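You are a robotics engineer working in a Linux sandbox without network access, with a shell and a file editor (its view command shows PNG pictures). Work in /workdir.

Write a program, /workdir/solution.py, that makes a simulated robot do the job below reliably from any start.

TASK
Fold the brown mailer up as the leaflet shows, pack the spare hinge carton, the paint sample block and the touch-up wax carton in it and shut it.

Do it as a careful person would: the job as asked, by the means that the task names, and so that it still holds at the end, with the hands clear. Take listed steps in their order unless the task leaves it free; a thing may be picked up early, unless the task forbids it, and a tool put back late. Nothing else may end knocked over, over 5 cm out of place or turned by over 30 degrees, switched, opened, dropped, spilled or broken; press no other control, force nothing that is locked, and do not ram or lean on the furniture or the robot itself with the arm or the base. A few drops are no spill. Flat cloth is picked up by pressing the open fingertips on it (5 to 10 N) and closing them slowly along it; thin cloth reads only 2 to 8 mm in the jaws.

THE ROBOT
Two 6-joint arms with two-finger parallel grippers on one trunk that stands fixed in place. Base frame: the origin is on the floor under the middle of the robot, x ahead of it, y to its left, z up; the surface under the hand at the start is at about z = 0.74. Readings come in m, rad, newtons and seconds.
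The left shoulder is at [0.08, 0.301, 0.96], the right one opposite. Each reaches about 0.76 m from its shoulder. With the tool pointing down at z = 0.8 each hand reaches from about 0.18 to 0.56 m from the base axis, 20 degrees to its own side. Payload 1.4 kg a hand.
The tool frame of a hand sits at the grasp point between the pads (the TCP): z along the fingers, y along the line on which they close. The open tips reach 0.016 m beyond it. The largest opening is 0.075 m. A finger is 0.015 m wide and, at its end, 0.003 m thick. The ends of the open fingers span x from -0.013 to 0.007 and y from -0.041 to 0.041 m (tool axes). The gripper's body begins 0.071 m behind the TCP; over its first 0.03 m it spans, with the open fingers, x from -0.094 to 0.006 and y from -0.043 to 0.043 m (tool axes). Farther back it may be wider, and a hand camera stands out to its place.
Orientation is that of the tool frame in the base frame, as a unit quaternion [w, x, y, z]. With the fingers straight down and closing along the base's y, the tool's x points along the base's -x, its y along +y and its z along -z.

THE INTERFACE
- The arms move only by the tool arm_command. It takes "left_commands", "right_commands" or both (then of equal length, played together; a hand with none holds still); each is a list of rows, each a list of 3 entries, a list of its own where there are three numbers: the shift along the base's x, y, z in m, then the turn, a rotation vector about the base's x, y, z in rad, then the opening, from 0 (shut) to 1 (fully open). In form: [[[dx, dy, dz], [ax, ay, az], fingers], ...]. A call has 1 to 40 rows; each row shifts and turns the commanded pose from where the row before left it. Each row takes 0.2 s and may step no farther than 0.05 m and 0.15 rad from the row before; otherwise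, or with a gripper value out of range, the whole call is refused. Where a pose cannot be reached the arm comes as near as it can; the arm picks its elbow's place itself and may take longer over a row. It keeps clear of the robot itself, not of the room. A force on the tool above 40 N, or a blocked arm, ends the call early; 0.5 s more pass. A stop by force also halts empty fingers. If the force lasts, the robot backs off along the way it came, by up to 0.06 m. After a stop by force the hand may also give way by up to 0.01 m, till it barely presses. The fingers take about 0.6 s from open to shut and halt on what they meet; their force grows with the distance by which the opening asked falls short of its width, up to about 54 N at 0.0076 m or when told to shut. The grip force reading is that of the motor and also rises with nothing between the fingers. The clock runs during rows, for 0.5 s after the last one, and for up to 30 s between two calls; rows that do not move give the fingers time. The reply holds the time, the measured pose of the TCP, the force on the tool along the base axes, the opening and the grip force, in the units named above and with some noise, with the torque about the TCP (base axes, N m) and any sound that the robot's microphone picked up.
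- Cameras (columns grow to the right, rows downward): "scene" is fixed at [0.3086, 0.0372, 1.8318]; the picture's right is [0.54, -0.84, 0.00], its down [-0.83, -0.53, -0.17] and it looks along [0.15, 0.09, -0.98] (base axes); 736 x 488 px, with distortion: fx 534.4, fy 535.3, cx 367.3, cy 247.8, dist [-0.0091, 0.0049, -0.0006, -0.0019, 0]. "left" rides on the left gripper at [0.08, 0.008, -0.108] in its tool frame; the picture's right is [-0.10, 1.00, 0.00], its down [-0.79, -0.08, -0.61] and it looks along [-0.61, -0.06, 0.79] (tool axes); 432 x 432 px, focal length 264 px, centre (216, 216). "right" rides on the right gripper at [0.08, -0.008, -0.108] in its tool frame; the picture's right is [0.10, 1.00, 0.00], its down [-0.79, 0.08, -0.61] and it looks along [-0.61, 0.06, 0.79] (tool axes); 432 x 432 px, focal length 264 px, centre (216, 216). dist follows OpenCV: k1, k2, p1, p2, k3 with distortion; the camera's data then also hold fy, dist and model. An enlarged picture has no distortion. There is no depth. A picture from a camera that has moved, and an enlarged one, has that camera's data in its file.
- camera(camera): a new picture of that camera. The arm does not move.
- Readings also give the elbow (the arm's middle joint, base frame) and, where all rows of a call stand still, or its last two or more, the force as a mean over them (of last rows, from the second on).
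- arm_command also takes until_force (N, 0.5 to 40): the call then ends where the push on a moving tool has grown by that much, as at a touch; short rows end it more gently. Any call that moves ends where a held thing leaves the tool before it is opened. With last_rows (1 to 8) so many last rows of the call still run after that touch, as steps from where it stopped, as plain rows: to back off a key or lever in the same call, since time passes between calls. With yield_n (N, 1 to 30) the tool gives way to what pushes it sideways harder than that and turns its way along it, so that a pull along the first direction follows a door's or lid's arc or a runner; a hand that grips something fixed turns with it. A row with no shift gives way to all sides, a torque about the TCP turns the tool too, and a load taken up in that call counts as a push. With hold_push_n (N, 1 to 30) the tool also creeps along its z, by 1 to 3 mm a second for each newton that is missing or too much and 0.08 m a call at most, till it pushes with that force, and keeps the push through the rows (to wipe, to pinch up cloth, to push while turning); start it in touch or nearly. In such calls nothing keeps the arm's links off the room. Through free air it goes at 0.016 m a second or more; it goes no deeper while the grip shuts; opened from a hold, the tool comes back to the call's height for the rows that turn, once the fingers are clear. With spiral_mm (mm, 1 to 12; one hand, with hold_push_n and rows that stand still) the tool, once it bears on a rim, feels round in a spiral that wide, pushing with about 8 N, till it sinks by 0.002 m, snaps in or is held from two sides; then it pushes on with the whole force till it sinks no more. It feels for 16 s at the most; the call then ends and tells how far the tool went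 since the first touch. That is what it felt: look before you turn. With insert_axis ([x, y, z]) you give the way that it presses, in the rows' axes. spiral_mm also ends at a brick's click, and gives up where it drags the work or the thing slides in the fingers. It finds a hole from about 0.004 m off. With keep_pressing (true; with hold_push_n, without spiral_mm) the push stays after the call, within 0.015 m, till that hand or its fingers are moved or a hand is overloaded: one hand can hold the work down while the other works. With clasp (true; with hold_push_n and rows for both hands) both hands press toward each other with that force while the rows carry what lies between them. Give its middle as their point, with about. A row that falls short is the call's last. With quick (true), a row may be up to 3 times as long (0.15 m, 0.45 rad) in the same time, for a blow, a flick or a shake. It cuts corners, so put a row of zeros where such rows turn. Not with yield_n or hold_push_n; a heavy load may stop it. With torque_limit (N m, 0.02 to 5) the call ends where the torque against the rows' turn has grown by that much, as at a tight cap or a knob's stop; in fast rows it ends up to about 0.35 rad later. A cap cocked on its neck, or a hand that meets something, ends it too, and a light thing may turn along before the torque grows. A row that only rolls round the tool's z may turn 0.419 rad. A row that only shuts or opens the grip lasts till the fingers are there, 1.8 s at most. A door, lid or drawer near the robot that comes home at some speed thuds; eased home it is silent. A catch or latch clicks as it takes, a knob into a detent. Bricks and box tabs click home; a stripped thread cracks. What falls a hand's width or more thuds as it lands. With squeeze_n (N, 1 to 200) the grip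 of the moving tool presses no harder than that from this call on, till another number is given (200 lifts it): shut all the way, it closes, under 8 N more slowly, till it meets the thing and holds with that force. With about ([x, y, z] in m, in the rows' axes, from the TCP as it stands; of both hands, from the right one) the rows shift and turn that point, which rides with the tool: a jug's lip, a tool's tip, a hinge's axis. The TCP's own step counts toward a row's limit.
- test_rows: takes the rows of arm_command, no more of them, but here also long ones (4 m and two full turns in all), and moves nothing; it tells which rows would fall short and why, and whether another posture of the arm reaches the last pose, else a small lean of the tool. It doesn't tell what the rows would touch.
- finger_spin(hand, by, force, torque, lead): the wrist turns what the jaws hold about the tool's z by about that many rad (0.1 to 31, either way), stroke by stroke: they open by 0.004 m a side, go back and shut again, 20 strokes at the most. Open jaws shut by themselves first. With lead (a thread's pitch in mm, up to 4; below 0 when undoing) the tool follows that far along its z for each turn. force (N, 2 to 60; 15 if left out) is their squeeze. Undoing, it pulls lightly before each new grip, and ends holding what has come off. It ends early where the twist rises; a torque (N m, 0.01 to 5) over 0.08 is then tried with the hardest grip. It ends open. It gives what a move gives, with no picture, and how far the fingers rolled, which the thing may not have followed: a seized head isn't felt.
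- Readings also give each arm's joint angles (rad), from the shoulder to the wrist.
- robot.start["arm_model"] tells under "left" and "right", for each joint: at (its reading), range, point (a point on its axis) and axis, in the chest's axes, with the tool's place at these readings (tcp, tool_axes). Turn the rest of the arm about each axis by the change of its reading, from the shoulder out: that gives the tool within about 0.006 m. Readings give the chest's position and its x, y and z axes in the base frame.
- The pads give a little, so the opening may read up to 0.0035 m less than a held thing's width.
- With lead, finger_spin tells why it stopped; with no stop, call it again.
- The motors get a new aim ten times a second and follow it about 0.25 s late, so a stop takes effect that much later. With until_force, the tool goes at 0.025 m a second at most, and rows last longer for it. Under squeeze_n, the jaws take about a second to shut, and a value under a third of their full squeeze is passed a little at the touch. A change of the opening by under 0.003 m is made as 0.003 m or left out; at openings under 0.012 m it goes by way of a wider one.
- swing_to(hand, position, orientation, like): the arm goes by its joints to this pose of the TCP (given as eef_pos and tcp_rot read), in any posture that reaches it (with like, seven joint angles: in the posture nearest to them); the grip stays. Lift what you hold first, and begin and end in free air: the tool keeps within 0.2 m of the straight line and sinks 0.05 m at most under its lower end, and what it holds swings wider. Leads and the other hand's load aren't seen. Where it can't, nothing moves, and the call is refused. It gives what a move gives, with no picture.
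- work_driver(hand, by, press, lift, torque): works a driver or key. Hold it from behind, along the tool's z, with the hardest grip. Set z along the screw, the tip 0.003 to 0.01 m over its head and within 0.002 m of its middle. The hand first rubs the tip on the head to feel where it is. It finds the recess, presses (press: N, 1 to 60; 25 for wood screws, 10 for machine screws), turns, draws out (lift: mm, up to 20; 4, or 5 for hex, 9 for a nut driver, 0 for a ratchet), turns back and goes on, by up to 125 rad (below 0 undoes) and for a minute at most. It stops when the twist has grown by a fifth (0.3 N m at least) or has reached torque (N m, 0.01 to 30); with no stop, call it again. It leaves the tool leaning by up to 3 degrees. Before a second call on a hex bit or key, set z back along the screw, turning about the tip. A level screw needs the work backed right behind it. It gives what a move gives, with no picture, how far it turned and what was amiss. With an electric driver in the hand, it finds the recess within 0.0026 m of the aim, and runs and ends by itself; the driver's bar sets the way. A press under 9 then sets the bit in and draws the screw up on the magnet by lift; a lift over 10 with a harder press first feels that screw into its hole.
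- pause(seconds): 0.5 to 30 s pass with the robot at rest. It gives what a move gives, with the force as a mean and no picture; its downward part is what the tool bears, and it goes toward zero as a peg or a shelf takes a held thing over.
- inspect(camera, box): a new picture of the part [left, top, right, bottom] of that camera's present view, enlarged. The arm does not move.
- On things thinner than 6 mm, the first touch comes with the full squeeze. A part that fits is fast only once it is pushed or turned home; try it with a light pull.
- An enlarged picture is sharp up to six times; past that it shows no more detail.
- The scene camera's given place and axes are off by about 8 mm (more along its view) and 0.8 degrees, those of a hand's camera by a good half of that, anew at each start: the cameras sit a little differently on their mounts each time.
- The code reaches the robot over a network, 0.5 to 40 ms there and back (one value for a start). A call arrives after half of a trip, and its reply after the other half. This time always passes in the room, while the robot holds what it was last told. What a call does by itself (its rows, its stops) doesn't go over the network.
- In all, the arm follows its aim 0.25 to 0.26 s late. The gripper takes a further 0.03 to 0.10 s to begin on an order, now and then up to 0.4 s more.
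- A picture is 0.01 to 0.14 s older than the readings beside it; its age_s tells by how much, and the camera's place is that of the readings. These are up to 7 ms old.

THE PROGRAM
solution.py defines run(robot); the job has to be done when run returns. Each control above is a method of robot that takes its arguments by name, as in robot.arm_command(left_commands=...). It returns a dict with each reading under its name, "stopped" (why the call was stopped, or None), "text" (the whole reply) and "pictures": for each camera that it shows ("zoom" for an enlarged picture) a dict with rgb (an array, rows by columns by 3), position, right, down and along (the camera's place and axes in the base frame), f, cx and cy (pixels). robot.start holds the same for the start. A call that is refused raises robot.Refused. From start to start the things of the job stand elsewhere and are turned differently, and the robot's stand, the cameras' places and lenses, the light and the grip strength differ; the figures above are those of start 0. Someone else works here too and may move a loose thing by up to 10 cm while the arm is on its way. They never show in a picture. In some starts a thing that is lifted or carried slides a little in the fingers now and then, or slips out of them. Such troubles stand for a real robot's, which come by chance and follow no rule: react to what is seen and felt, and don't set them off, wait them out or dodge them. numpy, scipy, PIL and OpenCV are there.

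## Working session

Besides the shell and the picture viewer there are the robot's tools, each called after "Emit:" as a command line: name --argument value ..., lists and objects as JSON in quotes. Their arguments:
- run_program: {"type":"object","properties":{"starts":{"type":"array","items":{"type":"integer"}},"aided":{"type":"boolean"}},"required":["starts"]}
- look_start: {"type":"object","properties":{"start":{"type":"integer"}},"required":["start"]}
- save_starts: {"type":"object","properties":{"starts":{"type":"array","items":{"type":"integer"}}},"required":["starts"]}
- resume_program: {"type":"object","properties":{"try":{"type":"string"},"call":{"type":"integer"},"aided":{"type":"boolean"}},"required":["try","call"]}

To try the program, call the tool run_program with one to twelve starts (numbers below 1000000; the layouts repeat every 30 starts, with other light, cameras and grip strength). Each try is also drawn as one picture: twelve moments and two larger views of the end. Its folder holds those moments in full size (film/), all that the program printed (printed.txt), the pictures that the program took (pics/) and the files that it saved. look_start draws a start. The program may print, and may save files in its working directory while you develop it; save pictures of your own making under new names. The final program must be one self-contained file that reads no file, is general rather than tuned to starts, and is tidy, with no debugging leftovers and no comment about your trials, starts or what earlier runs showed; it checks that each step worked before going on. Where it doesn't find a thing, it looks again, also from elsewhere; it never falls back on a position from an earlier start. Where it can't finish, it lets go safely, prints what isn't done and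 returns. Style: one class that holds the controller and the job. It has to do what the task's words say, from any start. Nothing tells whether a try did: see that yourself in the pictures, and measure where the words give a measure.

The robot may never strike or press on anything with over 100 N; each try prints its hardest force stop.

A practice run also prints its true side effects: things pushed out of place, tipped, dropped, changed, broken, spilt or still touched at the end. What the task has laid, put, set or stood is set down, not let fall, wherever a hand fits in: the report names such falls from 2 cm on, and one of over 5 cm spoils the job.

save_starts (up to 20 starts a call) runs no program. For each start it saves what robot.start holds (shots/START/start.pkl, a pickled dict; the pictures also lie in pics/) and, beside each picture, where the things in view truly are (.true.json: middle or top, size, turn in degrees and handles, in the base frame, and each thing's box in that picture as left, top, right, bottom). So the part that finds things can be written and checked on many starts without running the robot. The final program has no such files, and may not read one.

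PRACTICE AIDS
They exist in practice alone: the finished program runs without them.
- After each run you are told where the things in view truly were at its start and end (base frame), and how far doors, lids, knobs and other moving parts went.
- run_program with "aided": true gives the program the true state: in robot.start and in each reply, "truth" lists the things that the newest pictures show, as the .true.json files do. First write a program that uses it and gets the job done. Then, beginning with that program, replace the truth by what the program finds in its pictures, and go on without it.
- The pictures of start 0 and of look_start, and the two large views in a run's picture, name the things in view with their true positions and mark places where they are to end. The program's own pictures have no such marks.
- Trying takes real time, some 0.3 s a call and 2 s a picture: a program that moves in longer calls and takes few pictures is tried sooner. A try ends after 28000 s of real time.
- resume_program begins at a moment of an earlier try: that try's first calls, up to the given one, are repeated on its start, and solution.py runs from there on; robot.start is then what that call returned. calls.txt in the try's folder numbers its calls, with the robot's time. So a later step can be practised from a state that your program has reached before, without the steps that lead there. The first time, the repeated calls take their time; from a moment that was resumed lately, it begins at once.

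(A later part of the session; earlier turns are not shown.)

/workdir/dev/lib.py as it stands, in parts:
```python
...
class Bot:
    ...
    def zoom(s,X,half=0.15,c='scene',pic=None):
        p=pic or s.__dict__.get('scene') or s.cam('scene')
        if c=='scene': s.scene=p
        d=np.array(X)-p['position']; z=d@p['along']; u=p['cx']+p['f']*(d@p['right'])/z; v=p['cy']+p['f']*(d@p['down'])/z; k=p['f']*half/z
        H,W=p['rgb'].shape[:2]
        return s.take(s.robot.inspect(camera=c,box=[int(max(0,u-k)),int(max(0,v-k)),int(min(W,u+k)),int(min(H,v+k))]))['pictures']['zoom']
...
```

Emit:
run_program --starts '[46,49,56,57,58,59,44,32,33,34,36,39]'

```text
start 46: the program ran to its end; ended at 1030 s after 580 calls; force stops 0; side effects: none; picture: runs/129_start46/film.png
truly, at the start (base frame, m): brown mailer middle [0.429, -0.071, 0.741], turned 0.0 degrees; spare hinge carton middle [0.408, 0.501, 0.75], turned -63.0 degrees; brown mailer inside top [0.429, -0.067, 0.743], turned 0.0 degrees; paint sample block middle [0.252, 0.528, 0.748], turned -93.0 degrees; touch-up wax carton middle [0.399, -0.301, 0.749], turned 15.0 degrees; brown mailer left wall top middle [0.257, -0.071, 0.741], turned to 0.0 degrees (shut 90.0, open 0.0); brown mailer left outer wall middle [0.293, -0.071, 0.741], turned to 0.0 degrees (shut 90.0, open 0.0); brown mailer left inner wall middle [0.222, -0.071, 0.741], turned to 0.0 degrees (shut 90.0, open 0.0); brown mailer left back ear middle [0.301, 0.021, 0.741], turned to 0.0 degrees (shut 90.0, open 0.0); brown mailer left front ear middle [0.302, -0.164, 0.741], turned to -0.0 degrees (shut 90.0, open 0.0); brown mailer left lid wing middle [0.312, 0.116, 0.741], turned to 0.0 degrees (shut 90.0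, open 0.0); brown mailer tuck flap middle [0.429, 0.204, 0.741], turned to -0.0 degrees (shut 90.0, open 0.0); brown mailer lid middle [0.429, 0.115, 0.741], turned to -0.0 degrees (shut 90.0, open 0.0); brown mailer back wall middle [0.429, 0.023, 0.741], turned to -0.0 degrees (shut 90.0, open 0.0); brown mailer front wall middle [0.429, -0.165, 0.741], turned to 0.0 degrees (shut 90.0, open 0.0); brown mailer right lid wing middle [0.545, 0.116, 0.741], turned to 0.0 degrees (shut 90.0, open 0.0)
truly, at the end (base frame, m): brown mailer middle [0.421, 0.009, 0.741], turned -87.0 degrees
truly, parts that move: brown mailer left wall top turns from 90 (shut) to 0 (open) degrees: 0 at the start, 0 to 99.7 on the way, 92.9 at the end; brown mailer left outer wall turns from 90 (shut) to 0 (open) degrees: 0 at the start, 0 to 90.4 on the way, 89.6 at the end; brown mailer left inner wall turns from 90 (shut) to 0 (open) degrees: 0 at the start, 0 to 102.7 on the way, 86.4 at the end; brown mailer left back ear turns from 90 (shut) to 0 (open) degrees: 0 at the start, -43.2 to 155.3 on the way, 89.6 at the end; brown mailer left front ear turns from 90 (shut) to 0 (open) degrees: -0 at the start, -36.5 to 172 on the way, 89.5 at the end; brown mailer left lid wing turns from 90 (shut) to 0 (open) degrees: 0 at the start, -0.4 to 172 on the way, 89.1 at the end; brown mailer tuck flap turns from 90 (shut) to 0 (open) degrees: -0 at the start, -11.3 to 139.2 on the way, 88.6 at the end; brown mailer lid turns from 90 (shut) to 0 (open) degrees: -0 at the start, -54 to 91.1 on the way, 91 at the end
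The mailer is folded, packed and shut.

start 49: the program ran to its end; ended at 1167 s after 642 calls; force stops 0; side effects: none; picture: runs/129_start49/film.png
truly, at the start (base frame, m): brown mailer middle [0.417, 0.03, 0.741], turned -180.0 degrees; spare hinge carton middle [0.28, 0.446, 0.75], turned -152.0 degrees; brown mailer inside top [0.417, 0.026, 0.743], turned -180.0 degrees; paint sample block middle [0.461, 0.246, 0.748], turned 114.0 degrees; touch-up wax carton middle [0.318, -0.354, 0.749], turned -107.0 degrees; brown mailer right back ear middle [0.29, -0.063, 0.741], turned to 0.0 degrees (shut 90.0, open 0.0); brown mailer right lid wing middle [0.301, -0.158, 0.741], turned to 0.0 degrees (shut 90.0, open 0.0); brown mailer right front ear middle [0.29, 0.122, 0.741], turned to -0.0 degrees (shut 90.0, open 0.0); brown mailer back wall middle [0.418, -0.065, 0.741], turned to -0.0 degrees (shut 90.0, open 0.0); brown mailer front wall middle [0.417, 0.123, 0.741], turned to 0.0 degrees (shut 90.0, open 0.0); brown mailer lid middle [0.418, -0.157, 0.741], turned to -0.0 degrees (shut 90.0, open 0.0); brown mailer right outer wall middle [0.281, 0.029, 0.741], turned to -0.0 degrees (shut 90.0, open 0.0); brown mailer right wall top middle [0.245, 0.029, 0.741], turned to 0.0 degrees (shut 90.0, open 0.0); brown mailer right inner wall middle [0.21, 0.029, 0.741], turned to 0.0 degrees (shut 90.0, open 0.0); brown mailer tuck flap middle [0.418, -0.246, 0.741], turned to -0.0 degrees (shut 90.0, open 0.0); brown mailer left front ear middle [0.545, 0.123, 0.741], turned to -0.0 degrees (shut 90.0, open 0.0)
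truly, at the end (base frame, m): brown mailer middle [0.412, -0.013, 0.741], turned -87.0 degrees
truly, parts that move: brown mailer right back ear turns from 90 (shut) to 0 (open) degrees: 0 at the start, -50.4 to 159.9 on the way, 89.6 at the end; brown mailer right lid wing turns from 90 (shut) to 0 (open) degrees: 0 at the start, -2.3 to 172 on the way, 89.9 at the end; brown mailer right front ear turns from 90 (shut) to 0 (open) degrees: -0 at the start, -40.8 to 172 on the way, 89.5 at the end; brown mailer back wall turns from 90 (shut) to 0 (open) degrees: -0 at the start, -0 to 154.1 on the way, 91.2 at the end; brown mailer front wall turns from 90 (shut) to 0 (open) degrees: 0 at the start, 0 to 151.6 on the way, 89.2 at the end; brown mailer lid turns from 90 (shut) to 0 (open) degrees: -0 at the start, -52.6 to 91.1 on the way, 91 at the end; brown mailer right outer wall turns from 90 (shut) to 0 (open) degrees: -0 at the start, -0 to 90.4 on the way, 89.6 at the end; brown mailer right wall top turns from 90 (shut) to 0 (open) degrees: 0 at the start, -0.1 to 99.1 on the way, 93 at the end
The mailer is folded, packed and shut.

start 56: the program ran to its end; ended at 1187 s after 643 calls; force stops 0; side effects: none; picture: runs/129_start56/film.png
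truly, at the start (base frame, m): brown mailer middle [0.423, 0.04, 0.741], turned 160.0 degrees; spare hinge carton middle [0.319, 0.393, 0.75], turned 172.0 degrees; brown mailer inside top [0.422, 0.036, 0.743], turned 160.0 degrees; paint sample block middle [0.379, 0.258, 0.748], turned 124.0 degrees; touch-up wax carton middle [0.325, -0.328, 0.749], turned 47.0 degrees; brown mailer right back ear middle [0.272, -0.005, 0.741], turned to 0.0 degrees (shut 90.0, open 0.0); brown mailer right lid wing middle [0.25, -0.097, 0.741], turned to 0.0 degrees (shut 90.0, open 0.0); brown mailer right outer wall middle [0.295, 0.085, 0.741], turned to 0.0 degrees (shut 90.0, open 0.0); brown mailer back wall middle [0.391, -0.049, 0.741], turned to -0.0 degrees (shut 90.0, open 0.0); brown mailer right front ear middle [0.334, 0.17, 0.741], turned to -0.0 degrees (shut 90.0, open 0.0); brown mailer right wall top middle [0.261, 0.098, 0.741], turned to 0.0 degrees (shut 90.0, open 0.0); brown mailer lid middle [0.36, -0.136, 0.741], turned to -0.0 degrees (shut 90.0, open 0.0); brown mailer right inner wall middle [0.228, 0.109, 0.741], turned to 0.0 degrees (shut 90.0, open 0.0); brown mailer front wall middle [0.455, 0.128, 0.741], turned to 0.0 degrees (shut 90.0, open 0.0); brown mailer tuck flap middle [0.33, -0.219, 0.741], turned to -0.0 degrees (shut 90.0, open 0.0); brown mailer left lid wing middle [0.469, -0.176, 0.741], turned to 0.0 degrees (shut 90.0, open 0.0)
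truly, at the end (base frame, m): brown mailer middle [0.401, -0.018, 0.741], turned -93.0 degrees
truly, parts that move: brown mailer right back ear turns from 90 (shut) to 0 (open) degrees: 0 at the start, -39.2 to 160.3 on the way, 89.6 at the end; brown mailer right lid wing turns from 90 (shut) to 0 (open) degrees: 0 at the start, -0.7 to 172 on the way, 90 at the end; brown mailer right outer wall turns from 90 (shut) to 0 (open) degrees: 0 at the start, 0 to 90.4 on the way, 89.6 at the end; brown mailer back wall turns from 90 (shut) to 0 (open) degrees: -0 at the start, -0 to 150.8 on the way, 91.2 at the end; brown mailer right front ear turns from 90 (shut) to 0 (open) degrees: -0 at the start, -70.8 to 172 on the way, 89.5 at the end; brown mailer right wall top turns from 90 (shut) to 0 (open) degrees: 0 at the start, -0.4 to 99.2 on the way, 93.2 at the end; brown mailer lid turns from 90 (shut) to 0 (open) degrees: -0 at the start, -53.2 to 91.1 on the way, 91 at the end; brown mailer right inner wall turns from 90 (shut) to 0 (open) degrees: 0 at the start, -0.2 to 101.5 on the way, 86.2 at the end
The mailer is folded, packed and shut.

start 57: the program ran to its end; ended at 1124 s after 629 calls; force stops 0; side effects: none; picture: runs/129_start57/film.png
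truly, at the start (base frame, m): brown mailer middle [0.438, 0.011, 0.741], turned 87.0 degrees; spare hinge carton middle [0.672, 0.308, 0.75], turned -165.0 degrees; brown mailer inside top [0.434, 0.012, 0.743], turned 87.0 degrees; paint sample block middle [0.399, 0.368, 0.748], turned -21.0 degrees; touch-up wax carton middle [0.483, -0.434, 0.749], turned 111.0 degrees; brown mailer right back ear middle [0.352, 0.144, 0.741], turned to 0.0 degrees (shut 90.0, open 0.0); brown mailer right lid wing middle [0.257, 0.138, 0.741], turned to 0.0 degrees (shut 90.0, open 0.0); brown mailer right inner wall middle [0.449, 0.218, 0.741], turned to 0.0 degrees (shut 90.0, open 0.0); brown mailer right wall top middle [0.447, 0.183, 0.741], turned to 0.0 degrees (shut 90.0, open 0.0); brown mailer right outer wall middle [0.445, 0.147, 0.741], turned to 0.0 degrees (shut 90.0, open 0.0); brown mailer left back ear middle [0.338, -0.111, 0.741], turned to 0.0 degrees (shut 90.0, open 0.0); brown mailer left lid wing middle [0.244, -0.094, 0.741], turned to 0.0 degrees (shut 90.0, open 0.0); brown mailer left outer wall middle [0.43, -0.124, 0.741], turned to 0.0 degrees (shut 90.0, open 0.0); brown mailer left wall top middle [0.428, -0.16, 0.741], turned to 0.0 degrees (shut 90.0, open 0.0); brown mailer back wall middle [0.344, 0.017, 0.741], turned to -0.0 degrees (shut 90.0, open 0.0); brown mailer left inner wall middle [0.426, -0.195, 0.741], turned to 0.0 degrees (shut 90.0, open 0.0)
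truly, at the end (base frame, m): brown mailer middle [0.415, -0.017, 0.741], turned -90.0 degrees
truly, parts that move: brown mailer right back ear turns from 90 (shut) to 0 (open) degrees: 0 at the start, -48.6 to 153.4 on the way, 89.6 at the end; brown mailer right lid wing turns from 90 (shut) to 0 (open) degrees: 0 at the start, -1.4 to 172 on the way, 89.5 at the end; brown mailer right inner wall turns from 90 (shut) to 0 (open) degrees: 0 at the start, 0 to 104.8 on the way, 86.4 at the end; brown mailer right wall top turns from 90 (shut) to 0 (open) degrees: 0 at the start, -0.1 to 99.5 on the way, 92.9 at the end; brown mailer right outer wall turns from 90 (shut) to 0 (open) degrees: 0 at the start, 0 to 90.4 on the way, 89.6 at the end; brown mailer left back ear turns from 90 (shut) to 0 (open) degrees: 0 at the start, -48.6 to 156.5 on the way, 89.6 at the end; brown mailer left lid wing turns from 90 (shut) to 0 (open) degrees: 0 at the start, -2.5 to 172 on the way, 89.1 at the end; brown mailer left outer wall turns from 90 (shut) to 0 (open) degrees: 0 at the start, 0 to 90.4 on the way, 89.6 at the end
The mailer is folded, packed and shut.

start 58: the program ran to its end; ended at 1096 s after 614 calls; force stops 0; side effects: none; picture: runs/129_start58/film.png
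truly, at the start (base frame, m): brown mailer middle [0.447, 0.103, 0.741], turned -41.0 degrees; spare hinge carton middle [0.619, 0.4, 0.75], turned 168.0 degrees; brown mailer inside top [0.45, 0.106, 0.743], turned -41.0 degrees; paint sample block middle [0.396, 0.419, 0.748], turned 107.0 degrees; touch-up wax carton middle [0.484, -0.267, 0.749], turned -20.0 degrees; brown mailer left inner wall middle [0.291, 0.239, 0.741], turned to 0.0 degrees (shut 90.0, open 0.0); brown mailer left wall top middle [0.317, 0.216, 0.741], turned to 0.0 degrees (shut 90.0, open 0.0); brown mailer left outer wall middle [0.344, 0.192, 0.741], turned to 0.0 degrees (shut 90.0, open 0.0); brown mailer left back ear middle [0.412, 0.256, 0.741], turned to 0.0 degrees (shut 90.0, open 0.0); brown mailer front wall middle [0.386, 0.032, 0.741], turned to 0.0 degrees (shut 90.0, open 0.0); brown mailer left front ear middle [0.29, 0.116, 0.741], turned to -0.0 degrees (shut 90.0, open 0.0); brown mailer left lid wing middle [0.482, 0.32, 0.741], turned to 0.0 degrees (shut 90.0, open 0.0); brown mailer right front ear middle [0.483, -0.051, 0.741], turned to -0.0 degrees (shut 90.0, open 0.0); brown mailer back wall middle [0.509, 0.174, 0.741], turned to -0.0 degrees (shut 90.0, open 0.0); brown mailer lid middle [0.569, 0.244, 0.741], turned to -0.0 degrees (shut 90.0, open 0.0); brown mailer right outer wall middle [0.55, 0.014, 0.741], turned to 0.0 degrees (shut 90.0, open 0.0)
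truly, at the end (base frame, m): brown mailer middle [0.418, 0.003, 0.741], turned -88.0 degrees
truly, parts that move: brown mailer left inner wall turns from 90 (shut) to 0 (open) degrees: 0 at the start, 0 to 99.4 on the way, 85.9 at the end; brown mailer left wall top turns from 90 (shut) to 0 (open) degrees: 0 at the start, 0 to 99.5 on the way, 93.5 at the end; brown mailer left outer wall turns from 90 (shut) to 0 (open) degrees: 0 at the start, 0 to 90.4 on the way, 89.6 at the end; brown mailer left back ear turns from 90 (shut) to 0 (open) degrees: 0 at the start, -42.4 to 157.8 on the way, 89.6 at the end; brown mailer front wall turns from 90 (shut) to 0 (open) degrees: 0 at the start, 0 to 160.7 on the way, 89.2 at the end; brown mailer left front ear turns from 90 (shut) to 0 (open) degrees: -0 at the start, -71.5 to 172 on the way, 89.5 at the end; brown mailer left lid wing turns from 90 (shut) to 0 (open) degrees: 0 at the start, -0.9 to 172 on the way, 89.1 at the end; brown mailer right front ear turns from 90 (shut) to 0 (open) degrees: -0 at the start, -71.5 to 172 on the way, 89.5 at the end
The mailer is folded, packed and shut.

start 59: the program ran to its end; ended at 1122 s after 608 calls; force stops 0; side effects: none; picture: runs/129_start59/film.png
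truly, at the start (base frame, m): brown mailer middle [0.489, 0.049, 0.741], turned 147.0 degrees; spare hinge carton middle [0.375, 0.373, 0.75], turned -176.0 degrees; brown mailer inside top [0.487, 0.045, 0.743], turned 147.0 degrees; paint sample block middle [0.377, 0.496, 0.748], turned -75.0 degrees; touch-up wax carton middle [0.481, -0.269, 0.749], turned 42.0 degrees; brown mailer right inner wall middle [0.315, 0.161, 0.741], turned to 0.0 degrees (shut 90.0, open 0.0); brown mailer right wall top middle [0.345, 0.142, 0.741], turned to 0.0 degrees (shut 90.0, open 0.0); brown mailer right front ear middle [0.433, 0.196, 0.741], turned to -0.0 degrees (shut 90.0, open 0.0); brown mailer right outer wall middle [0.375, 0.123, 0.741], turned to 0.0 degrees (shut 90.0, open 0.0); brown mailer right back ear middle [0.332, 0.04, 0.741], turned to 0.0 degrees (shut 90.0, open 0.0); brown mailer tuck flap middle [0.34, -0.182, 0.741], turned to -0.0 degrees (shut 90.0, open 0.0); brown mailer front wall middle [0.54, 0.128, 0.741], turned to 0.0 degrees (shut 90.0, open 0.0); brown mailer right lid wing middle [0.29, -0.045, 0.741], turned to 0.0 degrees (shut 90.0, open 0.0); brown mailer back wall middle [0.438, -0.03, 0.741], turned to -0.0 degrees (shut 90.0, open 0.0); brown mailer left lid wing middle [0.485, -0.172, 0.741], turned to 0.0 degrees (shut 90.0, open 0.0); brown mailer lid middle [0.388, -0.108, 0.741], turned to -0.0 degrees (shut 90.0, open 0.0)
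truly, at the end (base frame, m): brown mailer middle [0.395, -0.006, 0.741], turned -89.0 degrees
truly, parts that move: brown mailer right inner wall turns from 90 (shut) to 0 (open) degrees: 0 at the start, 0 to 105.7 on the way, 86.5 at the end; brown mailer right wall top turns from 90 (shut) to 0 (open) degrees: 0 at the start, -0.1 to 99.2 on the way, 92.9 at the end; brown mailer right front ear turns from 90 (shut) to 0 (open) degrees: -0 at the start, -69 to 172 on the way, 89.5 at the end; brown mailer right outer wall turns from 90 (shut) to 0 (open) degrees: 0 at the start, 0 to 90.4 on the way, 89.6 at the end; brown mailer right back ear turns from 90 (shut) to 0 (open) degrees: 0 at the start, -48.7 to 159.7 on the way, 89.6 at the end; brown mailer tuck flap turns from 90 (shut) to 0 (open) degrees: -0 at the start, -0.7 to 142 on the way, 88.6 at the end; brown mailer front wall turns from 90 (shut) to 0 (open) degrees: 0 at the start, 0 to 160.4 on the way, 89.2 at the end; brown mailer right lid wing turns from 90 (shut) to 0 (open) degrees: 0 at the start, -1.3 to 172 on the way, 90.7 at the end
The mailer is folded, packed and shut.

start 44: the program ran to its end; ended at 1079 s after 613 calls; force stops 0; side effects: none; picture: runs/129_start44/film.png
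truly, at the start (base frame, m): brown mailer middle [0.484, 0.06, 0.741], turned 41.0 degrees; spare hinge carton middle [0.25, 0.332, 0.75], turned -33.0 degrees; brown mailer inside top [0.481, 0.063, 0.743], turned 41.0 degrees; paint sample block middle [0.314, 0.427, 0.748], turned -17.0 degrees; touch-up wax carton middle [0.425, -0.241, 0.749], turned 65.0 degrees; brown mailer tuck flap middle [0.302, 0.267, 0.741], turned to -0.0 degrees (shut 90.0, open 0.0); brown mailer lid middle [0.361, 0.2, 0.741], turned to -0.0 degrees (shut 90.0, open 0.0); brown mailer left lid wing middle [0.273, 0.124, 0.741], turned to 0.0 degrees (shut 90.0, open 0.0); brown mailer right lid wing middle [0.448, 0.278, 0.741], turned to 0.0 degrees (shut 90.0, open 0.0); brown mailer back wall middle [0.422, 0.131, 0.741], turned to -0.0 degrees (shut 90.0, open 0.0); brown mailer left back ear middle [0.327, 0.046, 0.741], turned to 0.0 degrees (shut 90.0, open 0.0); brown mailer right back ear middle [0.519, 0.214, 0.741], turned to 0.0 degrees (shut 90.0, open 0.0); brown mailer left outer wall middle [0.382, -0.03, 0.741], turned to 0.0 degrees (shut 90.0, open 0.0); brown mailer right outer wall middle [0.586, 0.15, 0.741], turned to 0.0 degrees (shut 90.0, open 0.0); brown mailer left wall top middle [0.355, -0.053, 0.741], turned to 0.0 degrees (shut 90.0, open 0.0); brown mailer right wall top middle [0.613, 0.173, 0.741], turned to 0.0 degrees (shut 90.0, open 0.0)
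truly, at the end (base frame, m): brown mailer middle [0.405, -0.021, 0.741], turned -91.0 degrees
truly, parts that move: brown mailer tuck flap turns from 90 (shut) to 0 (open) degrees: -0 at the start, -1.2 to 139 on the way, 88.6 at the end; brown mailer lid turns from 90 (shut) to 0 (open) degrees: -0 at the start, -50 to 91.1 on the way, 91 at the end; brown mailer left lid wing turns from 90 (shut) to 0 (open) degrees: 0 at the start, -0.4 to 172 on the way, 89.4 at the end; brown mailer right lid wing turns from 90 (shut) to 0 (open) degrees: 0 at the start, -2.5 to 172 on the way, 90.2 at the end; brown mailer back wall turns from 90 (shut) to 0 (open) degrees: -0 at the start, -0 to 149.9 on the way, 91.2 at the end; brown mailer left back ear turns from 90 (shut) to 0 (open) degrees: 0 at the start, -35 to 159.6 on the way, 89.6 at the end; brown mailer right back ear turns from 90 (shut) to 0 (open) degrees: 0 at the start, -35 to 155 on the way, 89.6 at the end; brown mailer left outer wall turns from 90 (shut) to 0 (open) degrees: 0 at the start, 0 to 90.4 on the way, 89.6 at the end
The mailer is folded, packed and shut.

start 32: the program ran to its end; ended at 1114 s after 617 calls; force stops 0; side effects: none; picture: runs/129_start32/film.png
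truly, at the start (base frame, m): brown mailer middle [0.397, 0.041, 0.741], turned -126.0 degrees; spare hinge carton middle [0.518, 0.366, 0.75], turned -70.0 degrees; brown mailer inside top [0.4, 0.038, 0.743], turned -126.0 degrees; paint sample block middle [0.325, 0.368, 0.748], turned 69.0 degrees; touch-up wax carton middle [0.354, -0.421, 0.749], turned 112.0 degrees; brown mailer left front ear middle [0.398, 0.198, 0.741], turned to -0.0 degrees (shut 90.0, open 0.0); brown mailer left outer wall middle [0.477, 0.15, 0.741], turned to 0.0 degrees (shut 90.0, open 0.0); brown mailer front wall middle [0.321, 0.096, 0.741], turned to 0.0 degrees (shut 90.0, open 0.0); brown mailer left wall top middle [0.499, 0.179, 0.741], turned to 0.0 degrees (shut 90.0, open 0.0); brown mailer right outer wall middle [0.317, -0.069, 0.741], turned to 0.0 degrees (shut 90.0, open 0.0); brown mailer left inner wall middle [0.519, 0.208, 0.741], turned to 0.0 degrees (shut 90.0, open 0.0); brown mailer right wall top middle [0.295, -0.098, 0.741], turned to 0.0 degrees (shut 90.0, open 0.0); brown mailer right front ear middle [0.247, -0.007, 0.741], turned to -0.0 degrees (shut 90.0, open 0.0); brown mailer right inner wall middle [0.274, -0.126, 0.741], turned to 0.0 degrees (shut 90.0, open 0.0); brown mailer right back ear middle [0.396, -0.117, 0.741], turned to 0.0 degrees (shut 90.0, open 0.0); brown mailer left back ear middle [0.547, 0.089, 0.741], turned to 0.0 degrees (shut 90.0, open 0.0)
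truly, at the end (base frame, m): 
truly, parts that move: brown mailer left front ear turns from 90 (shut) to 0 (open) degrees: -0 at the start, -44.6 to 172 on the way, 89.5 at the end; brown mailer left outer wall turns from 90 (shut) to 0 (open) degrees: 0 at the start, 0 to 90.4 on the way, 89.6 at the end; brown mailer front wall turns from 90 (shut) to 0 (open) degrees: 0 at the start, 0 to 152.7 on the way, 89.2 at the end; brown mailer left wall top turns from 90 (shut) to 0 (open) degrees: 0 at the start, 0 to 99.8 on the way, 93 at the end; brown mailer right outer wall turns from 90 (shut) to 0 (open) degrees: 0 at the start, 0 to 90.4 on the way, 89.6 at the end; brown mailer left inner wall turns from 90 (shut) to 0 (open) degrees: 0 at the start, 0 to 101.2 on the way, 86.4 at the end; brown mailer right wall top turns from 90 (shut) to 0 (open) degrees: 0 at the start, -0.1 to 99.3 on the way, 93.1 at the end; brown mailer right front ear turns from 90 (shut) to 0 (open) degrees: -0 at the start, -23.5 to 172 on the way, 89.5 at the end
The mailer is folded, packed and shut.

start 33: the program ran to its end; ended at 1216 s after 682 calls; force stops 2, the hardest at 40 N; side effects: none; picture: runs/129_start33/film.png
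truly, at the start (base frame, m): brown mailer middle [0.428, -0.028, 0.741], turned -24.0 degrees; spare hinge carton middle [0.576, 0.367, 0.75], turned 3.0 degrees; brown mailer inside top [0.429, -0.024, 0.743], turned -24.0 degrees; paint sample block middle [0.341, 0.324, 0.748], turned -26.0 degrees; touch-up wax carton middle [0.352, -0.255, 0.749], turned -93.0 degrees; brown mailer left lid wing middle [0.398, 0.19, 0.741], turned to 0.0 degrees (shut 90.0, open 0.0); brown mailer left back ear middle [0.349, 0.109, 0.741], turned to 0.0 degrees (shut 90.0, open 0.0); brown mailer left front ear middle [0.274, -0.061, 0.741], turned to -0.0 degrees (shut 90.0, open 0.0); brown mailer left outer wall middle [0.304, 0.027, 0.741], turned to -0.0 degrees (shut 90.0, open 0.0); brown mailer left wall top middle [0.271, 0.042, 0.741], turned to 0.0 degrees (shut 90.0, open 0.0); brown mailer lid middle [0.504, 0.142, 0.741], turned to -0.0 degrees (shut 90.0, open 0.0); brown mailer back wall middle [0.466, 0.058, 0.741], turned to -0.0 degrees (shut 90.0, open 0.0); brown mailer left inner wall middle [0.239, 0.057, 0.741], turned to -0.0 degrees (shut 90.0, open 0.0); brown mailer tuck flap middle [0.54, 0.223, 0.741], turned to -0.0 degrees (shut 90.0, open 0.0); brown mailer front wall middle [0.39, -0.114, 0.741], turned to 0.0 degrees (shut 90.0, open 0.0); brown mailer right lid wing middle [0.61, 0.095, 0.741], turned to 0.0 degrees (shut 90.0, open 0.0)
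truly, at the end (base frame, m): brown mailer middle [0.398, 0.008, 0.741], turned -85.0 degrees
truly, parts that move: brown mailer left lid wing turns from 90 (shut) to 0 (open) degrees: 0 at the start, -6.3 to 172 on the way, 90.1 at the end; brown mailer left back ear turns from 90 (shut) to 0 (open) degrees: 0 at the start, -62 to 158.6 on the way, 89.6 at the end; brown mailer left front ear turns from 90 (shut) to 0 (open) degrees: -0 at the start, -52.5 to 172 on the way, 89.5 at the end; brown mailer left outer wall turns from 90 (shut) to 0 (open) degrees: -0 at the start, -0 to 90.4 on the way, 89.6 at the end; brown mailer left wall top turns from 90 (shut) to 0 (open) degrees: 0 at the start, 0 to 99.5 on the way, 93 at the end; brown mailer lid turns from 90 (shut) to 0 (open) degrees: -0 at the start, -52.3 to 91.1 on the way, 91 at the end; brown mailer back wall turns from 90 (shut) to 0 (open) degrees: -0 at the start, -0 to 157.2 on the way, 91.2 at the end; brown mailer left inner wall turns from 90 (shut) to 0 (open) degrees: -0 at the start, -0 to 105.7 on the way, 86.4 at the end
Trying to roll the right side in: stopped in row 6 (right hand): the force on the tool passed its limit at 40 N (the readings are from after the stop); the commanded pose is now the measured one
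Trying to roll the left side in: stopped in row 6 (left hand): the force on the tool passed its limit at 40 N (the readings are from after the stop); the commanded pose is now the measured one
The mailer is folded, packed and shut.

start 34: the program ran to its end; ended at 1244 s after 663 calls; force stops 0; side effects: none; picture: runs/129_start34/film.png
truly, at the start (base frame, m): brown mailer middle [0.491, 0.058, 0.741], turned -170.0 degrees; spare hinge carton middle [0.385, 0.325, 0.75], turned -156.0 degrees; brown mailer inside top [0.492, 0.054, 0.743], turned -170.0 degrees; paint sample block middle [0.643, 0.283, 0.748], turned 97.0 degrees; touch-up wax carton middle [0.383, -0.293, 0.749], turned -115.0 degrees; brown mailer right back ear middle [0.381, -0.054, 0.741], turned to 0.0 degrees (shut 90.0, open 0.0); brown mailer right lid wing middle [0.407, -0.146, 0.741], turned to 0.0 degrees (shut 90.0, open 0.0); brown mailer right inner wall middle [0.287, 0.024, 0.741], turned to -0.0 degrees (shut 90.0, open 0.0); brown mailer right wall top middle [0.321, 0.03, 0.741], turned to -0.0 degrees (shut 90.0, open 0.0); brown mailer right outer wall middle [0.357, 0.036, 0.741], turned to -0.0 degrees (shut 90.0, open 0.0); brown mailer back wall middle [0.507, -0.034, 0.741], turned to -0.0 degrees (shut 90.0, open 0.0); brown mailer lid middle [0.522, -0.126, 0.741], turned to -0.0 degrees (shut 90.0, open 0.0); brown mailer right front ear middle [0.35, 0.129, 0.741], turned to -0.0 degrees (shut 90.0, open 0.0); brown mailer tuck flap middle [0.537, -0.213, 0.741], turned to -0.0 degrees (shut 90.0, open 0.0); brown mailer front wall middle [0.475, 0.151, 0.741], turned to 0.0 degrees (shut 90.0, open 0.0); brown mailer left lid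 wing middle [0.637, -0.107, 0.741], turned to 0.0 degrees (shut 90.0, open 0.0)
truly, at the end (base frame, m): brown mailer middle [0.412, -0.003, 0.741], turned -89.0 degrees
truly, parts that move: brown mailer right back ear turns from 90 (shut) to 0 (open) degrees: 0 at the start, -41 to 161.1 on the way, 89.6 at the end; brown mailer right lid wing turns from 90 (shut) to 0 (open) degrees: 0 at the start, -1.2 to 172 on the way, 89.1 at the end; brown mailer right inner wall turns from 90 (shut) to 0 (open) degrees: -0 at the start, -0 to 103.7 on the way, 86.4 at the end; brown mailer right wall top turns from 90 (shut) to 0 (open) degrees: -0 at the start, -0 to 99 on the way, 93 at the end; brown mailer right outer wall turns from 90 (shut) to 0 (open) degrees: -0 at the start, -0 to 90.4 on the way, 89.6 at the end; brown mailer back wall turns from 90 (shut) to 0 (open) degrees: -0 at the start, -0 to 151.3 on the way, 91.2 at the end; brown mailer lid turns from 90 (shut) to 0 (open) degrees: -0 at the start, -52.5 to 91.1 on the way, 91 at the end; brown mailer right front ear turns from 90 (shut) to 0 (open) degrees: -0 at the start, -71.3 to 172 on the way, 89.5 at the end
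The mailer is folded, packed and shut.

start 36: the program ran to its end; ended at 1205 s after 642 calls; force stops 0; side effects: none; picture: runs/129_start36/film.png
truly, at the start (base frame, m): brown mailer middle [0.362, 0.178, 0.741], turned -152.0 degrees; spare hinge carton middle [0.443, 0.49, 0.75], turned -149.0 degrees; brown mailer inside top [0.364, 0.175, 0.743], turned -152.0 degrees; paint sample block middle [0.328, 0.389, 0.748], turned -4.0 degrees; touch-up wax carton middle [0.524, -0.229, 0.749], turned 92.0 degrees; brown mailer right back ear middle [0.292, 0.037, 0.741], turned to 0.0 degrees (shut 90.0, open 0.0); brown mailer right lid wing middle [0.346, -0.041, 0.741], turned to 0.0 degrees (shut 90.0, open 0.0); brown mailer right outer wall middle [0.241, 0.115, 0.741], turned to -0.0 degrees (shut 90.0, open 0.0); brown mailer right wall top middle [0.209, 0.099, 0.741], turned to -0.0 degrees (shut 90.0, open 0.0); brown mailer right inner wall middle [0.178, 0.082, 0.741], turned to -0.0 degrees (shut 90.0, open 0.0); brown mailer back wall middle [0.405, 0.095, 0.741], turned to -0.0 degrees (shut 90.0, open 0.0); brown mailer lid middle [0.448, 0.013, 0.741], turned to -0.0 degrees (shut 90.0, open 0.0); brown mailer right front ear middle [0.206, 0.201, 0.741], turned to -0.0 degrees (shut 90.0, open 0.0); brown mailer front wall middle [0.318, 0.261, 0.741], turned to 0.0 degrees (shut 90.0, open 0.0); brown mailer left front ear middle [0.432, 0.32, 0.741], turned to -0.0 degrees (shut 90.0, open 0.0); brown mailer tuck flap middle [0.489, -0.065, 0.741], turned to -0.0 degrees (shut 90.0, open 0.0)
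truly, at the end (base frame, m): brown mailer middle [0.422, -0.003, 0.741], turned -92.0 degrees
truly, parts that move: brown mailer right back ear turns from 90 (shut) to 0 (open) degrees: 0 at the start, -36.1 to 156 on the way, 89.6 at the end; brown mailer right lid wing turns from 90 (shut) to 0 (open) degrees: 0 at the start, -2 to 172 on the way, 90.8 at the end; brown mailer right outer wall turns from 90 (shut) to 0 (open) degrees: -0 at the start, -0 to 90.4 on the way, 89.6 at the end; brown mailer right wall top turns from 90 (shut) to 0 (open) degrees: -0 at the start, -0.1 to 99.3 on the way, 92.8 at the end; brown mailer right inner wall turns from 90 (shut) to 0 (open) degrees: -0 at the start, -0 to 111.8 on the way, 86.5 at the end; brown mailer back wall turns from 90 (shut) to 0 (open) degrees: -0 at the start, -0 to 150.2 on the way, 91.2 at the end; brown mailer lid turns from 90 (shut) to 0 (open) degrees: -0 at the start, -52.7 to 91.1 on the way, 91 at the end; brown mailer right front ear turns from 90 (shut) to 0 (open) degrees: -0 at the start, -57.8 to 172 on the way, 89.5 at the end
The mailer is folded, packed and shut.

start 39: the program ran to its end; ended at 1268 s after 698 calls; force stops 1, the hardest at 40 N; side effects: none; picture: runs/129_start39/film.png
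truly, at the start (base frame, m): brown mailer middle [0.385, 0.07, 0.741], turned -84.0 degrees; spare hinge carton middle [0.523, 0.486, 0.75], turned -99.0 degrees; brown mailer inside top [0.389, 0.07, 0.743], turned -84.0 degrees; paint sample block middle [0.467, 0.355, 0.748], turned -151.0 degrees; touch-up wax carton middle [0.415, -0.246, 0.749], turned -19.0 degrees; brown mailer left inner wall middle [0.365, 0.276, 0.741], turned to 0.0 degrees (shut 90.0, open 0.0); brown mailer left wall top middle [0.368, 0.241, 0.741], turned to 0.0 degrees (shut 90.0, open 0.0); brown mailer left front ear middle [0.28, 0.188, 0.741], turned to -0.0 degrees (shut 90.0, open 0.0); brown mailer left outer wall middle [0.372, 0.205, 0.741], turned to 0.0 degrees (shut 90.0, open 0.0); brown mailer right front ear middle [0.305, -0.066, 0.741], turned to -0.0 degrees (shut 90.0, open 0.0); brown mailer front wall middle [0.292, 0.061, 0.741], turned to 0.0 degrees (shut 90.0, open 0.0); brown mailer right outer wall middle [0.398, -0.066, 0.741], turned to 0.0 degrees (shut 90.0, open 0.0); brown mailer left back ear middle [0.465, 0.206, 0.741], turned to 0.0 degrees (shut 90.0, open 0.0); brown mailer right wall top middle [0.402, -0.101, 0.741], turned to 0.0 degrees (shut 90.0, open 0.0); brown mailer right inner wall middle [0.405, -0.136, 0.741], turned to 0.0 degrees (shut 90.0, open 0.0); brown mailer right back ear middle [0.49, -0.048, 0.741], turned to 0.0 degrees (shut 90.0, open 0.0)
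truly, at the end (base frame, m): brown mailer middle [0.419, -0.003, 0.741], turned -91.0 degrees
truly, parts that move: brown mailer left inner wall turns from 90 (shut) to 0 (open) degrees: 0 at the start, 0 to 115.8 on the way, 86.5 at the end; brown mailer left wall top turns from 90 (shut) to 0 (open) degrees: 0 at the start, 0 to 99.3 on the way, 92.9 at the end; brown mailer left front ear turns from 90 (shut) to 0 (open) degrees: -0 at the start, -46.1 to 172 on the way, 89.5 at the end; brown mailer left outer wall turns from 90 (shut) to 0 (open) degrees: 0 at the start, 0 to 90.4 on the way, 89.6 at the end; brown mailer right front ear turns from 90 (shut) to 0 (open) degrees: -0 at the start, -25.9 to 172 on the way, 89.5 at the end; brown mailer front wall turns from 90 (shut) to 0 (open) degrees: 0 at the start, 0 to 152.9 on the way, 89.2 at the end; brown mailer right outer wall turns from 90 (shut) to 0 (open) degrees: 0 at the start, 0 to 90.4 on the way, 89.6 at the end; brown mailer left back ear turns from 90 (shut) to 0 (open) degrees: 0 at the start, -43.1 to 156.7 on the way, 89.6 at the end
Trying to set the paint sample block aside: stopped in row 7 (left hand): the held thing left the tool; the commanded pose is now the measured one
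Trying to raise the left side: the right hand is blocked
Trying to roll the left side in: stopped in row 2 (left hand): the force on the tool passed its limit at 40 N (the readings are from after the stop); the commanded pose is now the measured one
The mailer is folded, packed and shut.
```

```bash
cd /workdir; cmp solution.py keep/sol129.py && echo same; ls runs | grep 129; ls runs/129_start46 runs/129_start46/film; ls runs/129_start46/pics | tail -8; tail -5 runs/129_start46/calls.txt
```

```text
same
129_start32
129_start33
129_start34
129_start36
129_start39
129_start44
129_start46
129_start49
129_start56
129_start57
129_start58
129_start59
runs/129_start46:
calls.txt
film
film.png
pics
printed.txt
solution.py

runs/129_start46/film:
00_0s.png
01_42s.png
02_80s.png
03_129s.png
04_165s.png
05_236s.png
06_334s.png
07_468s.png
08_646s.png
09_763s.png
10_898s.png
11_1030s.png
611_left.json
611_left.png
627_zoom.json
627_zoom.png
628_left.json
628_left.png
629_right.json
629_right.png
576 1022.8 s camera
577 1022.8 s camera
578 1025.9 s arm_command
579 1026.7 s arm_command
580 1029.7 s arm_command
```

View /workdir/runs/129_start32/film.png

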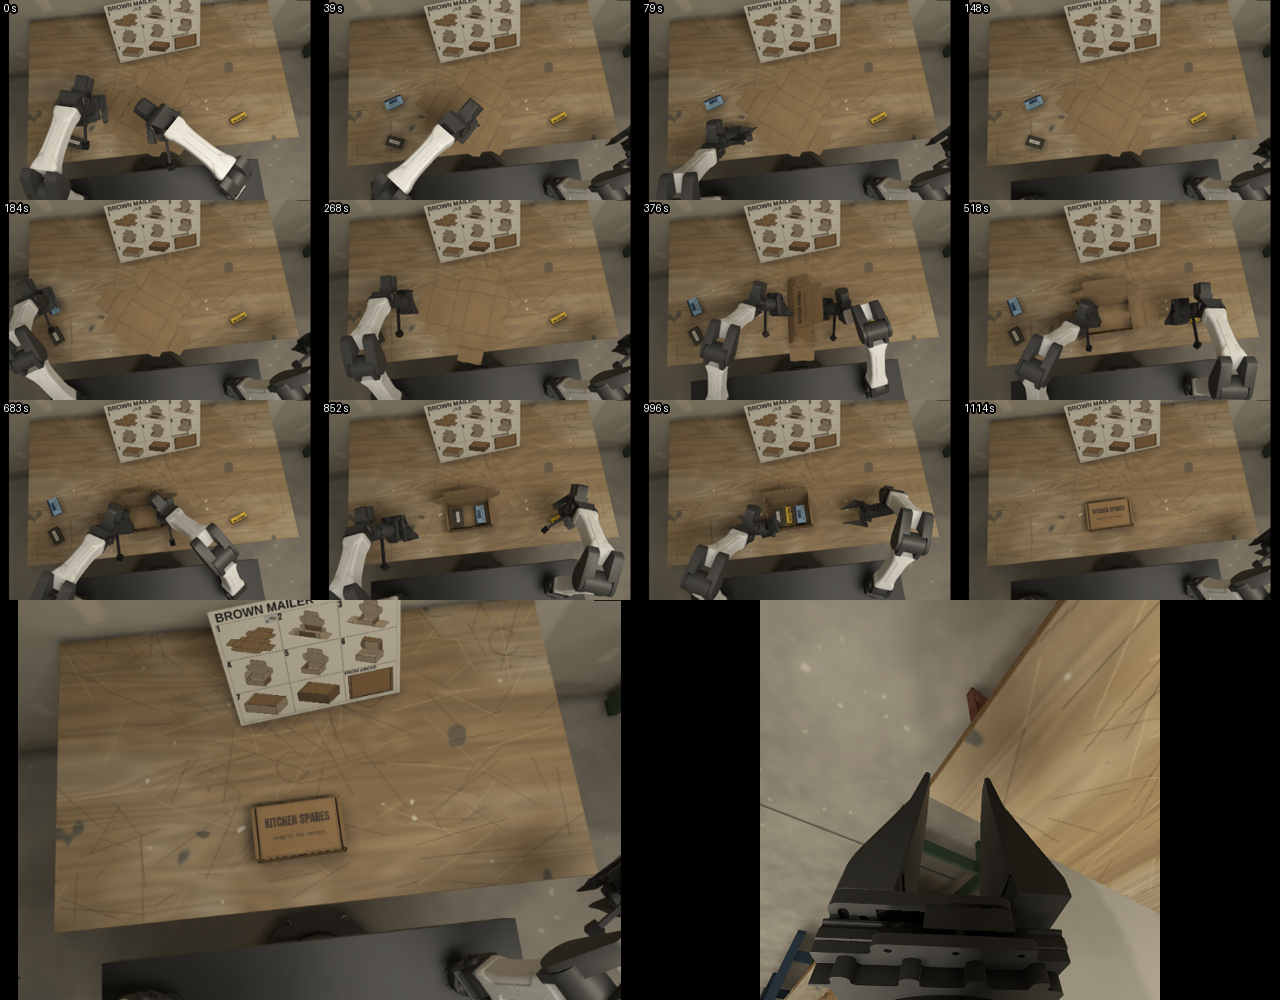

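```bash
cd /workdir; python3 - <<'EOF'
from PIL import Image, ImageDraw
import glob
S=[46,49,56,57,58,59,44,32,33,34,36,39]
im=Image.open('runs/129_start46/film.png'); print(im.size)
for s in S[:2]:
    print([ (f.split('/')[-1], Image.open(f).size) for f in sorted(glob.glob(f'runs/129_start{s}/pics/*zoom.png'))[-14:]])
EOF
```

```text
(1280, 1000)
[('450_zoom.png', (736, 486)), ('465_zoom.png', (736, 486)), ('468_zoom.png', (736, 486)), ('482_zoom.png', (736, 486)), ('485_zoom.png', (736, 486)), ('489_zoom.png', (736, 486)), ('502_zoom.png', (736, 486)), ('522_zoom.png', (736, 486)), ('530_zoom.png', (736, 486)), ('542_zoom.png', (736, 486)), ('563_zoom.png', (736, 486)), ('585_zoom.png', (736, 486)), ('610_zoom.png', (736, 486)), ('627_zoom.png', (736, 486))]
[('515_zoom.png', (736, 486)), ('530_zoom.png', (736, 486)), ('533_zoom.png', (736, 486)), ('547_zoom.png', (736, 486)), ('550_zoom.png', (736, 486)), ('554_zoom.png', (736, 486)), ('567_zoom.png', (736, 486)), ('587_zoom.png', (736, 486)), ('595_zoom.png', (736, 486)), ('607_zoom.png', (736, 486)), ('628_zoom.png', (736, 486)), ('649_zoom.png', (736, 486)), ('675_zoom.png', (736, 486)), ('691_zoom.png', (736, 486))]
```

```bash
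cd /workdir; cat > dev/ends.py <<'EOF'
import sys,glob
from PIL import Image, ImageDraw
run=sys.argv[1]; S=sys.argv[2:]
W,H=320,250
out=Image.new('RGB',(W*6,H*((len(S)+2)//3)))
for i,s in enumerate(S):
    z=sorted(glob.glob(f'runs/{run}_start{s}/pics/*zoom.png'),key=lambda f:int(f.split('/')[-1].split('_')[0]))
    for j,f in enumerate((z[-3],z[-1])):
        im=Image.open(f).convert('RGB'); w,h=im.size
        im=im.crop((w//2-205,h//2-140,w//2+205,h//2+180)).resize((W,H),Image.LANCZOS)
        ImageDraw.Draw(im).text((4,4),s,fill=(255,255,255))
        out.paste(im,((i%3*2+j)*W,i//3*H))
out.save('/tmp/a.png')
EOF
python3 dev/ends.py 129 46 49 56 57 58 59 44 32 33 34 36 39
```

```text
(no output)
```

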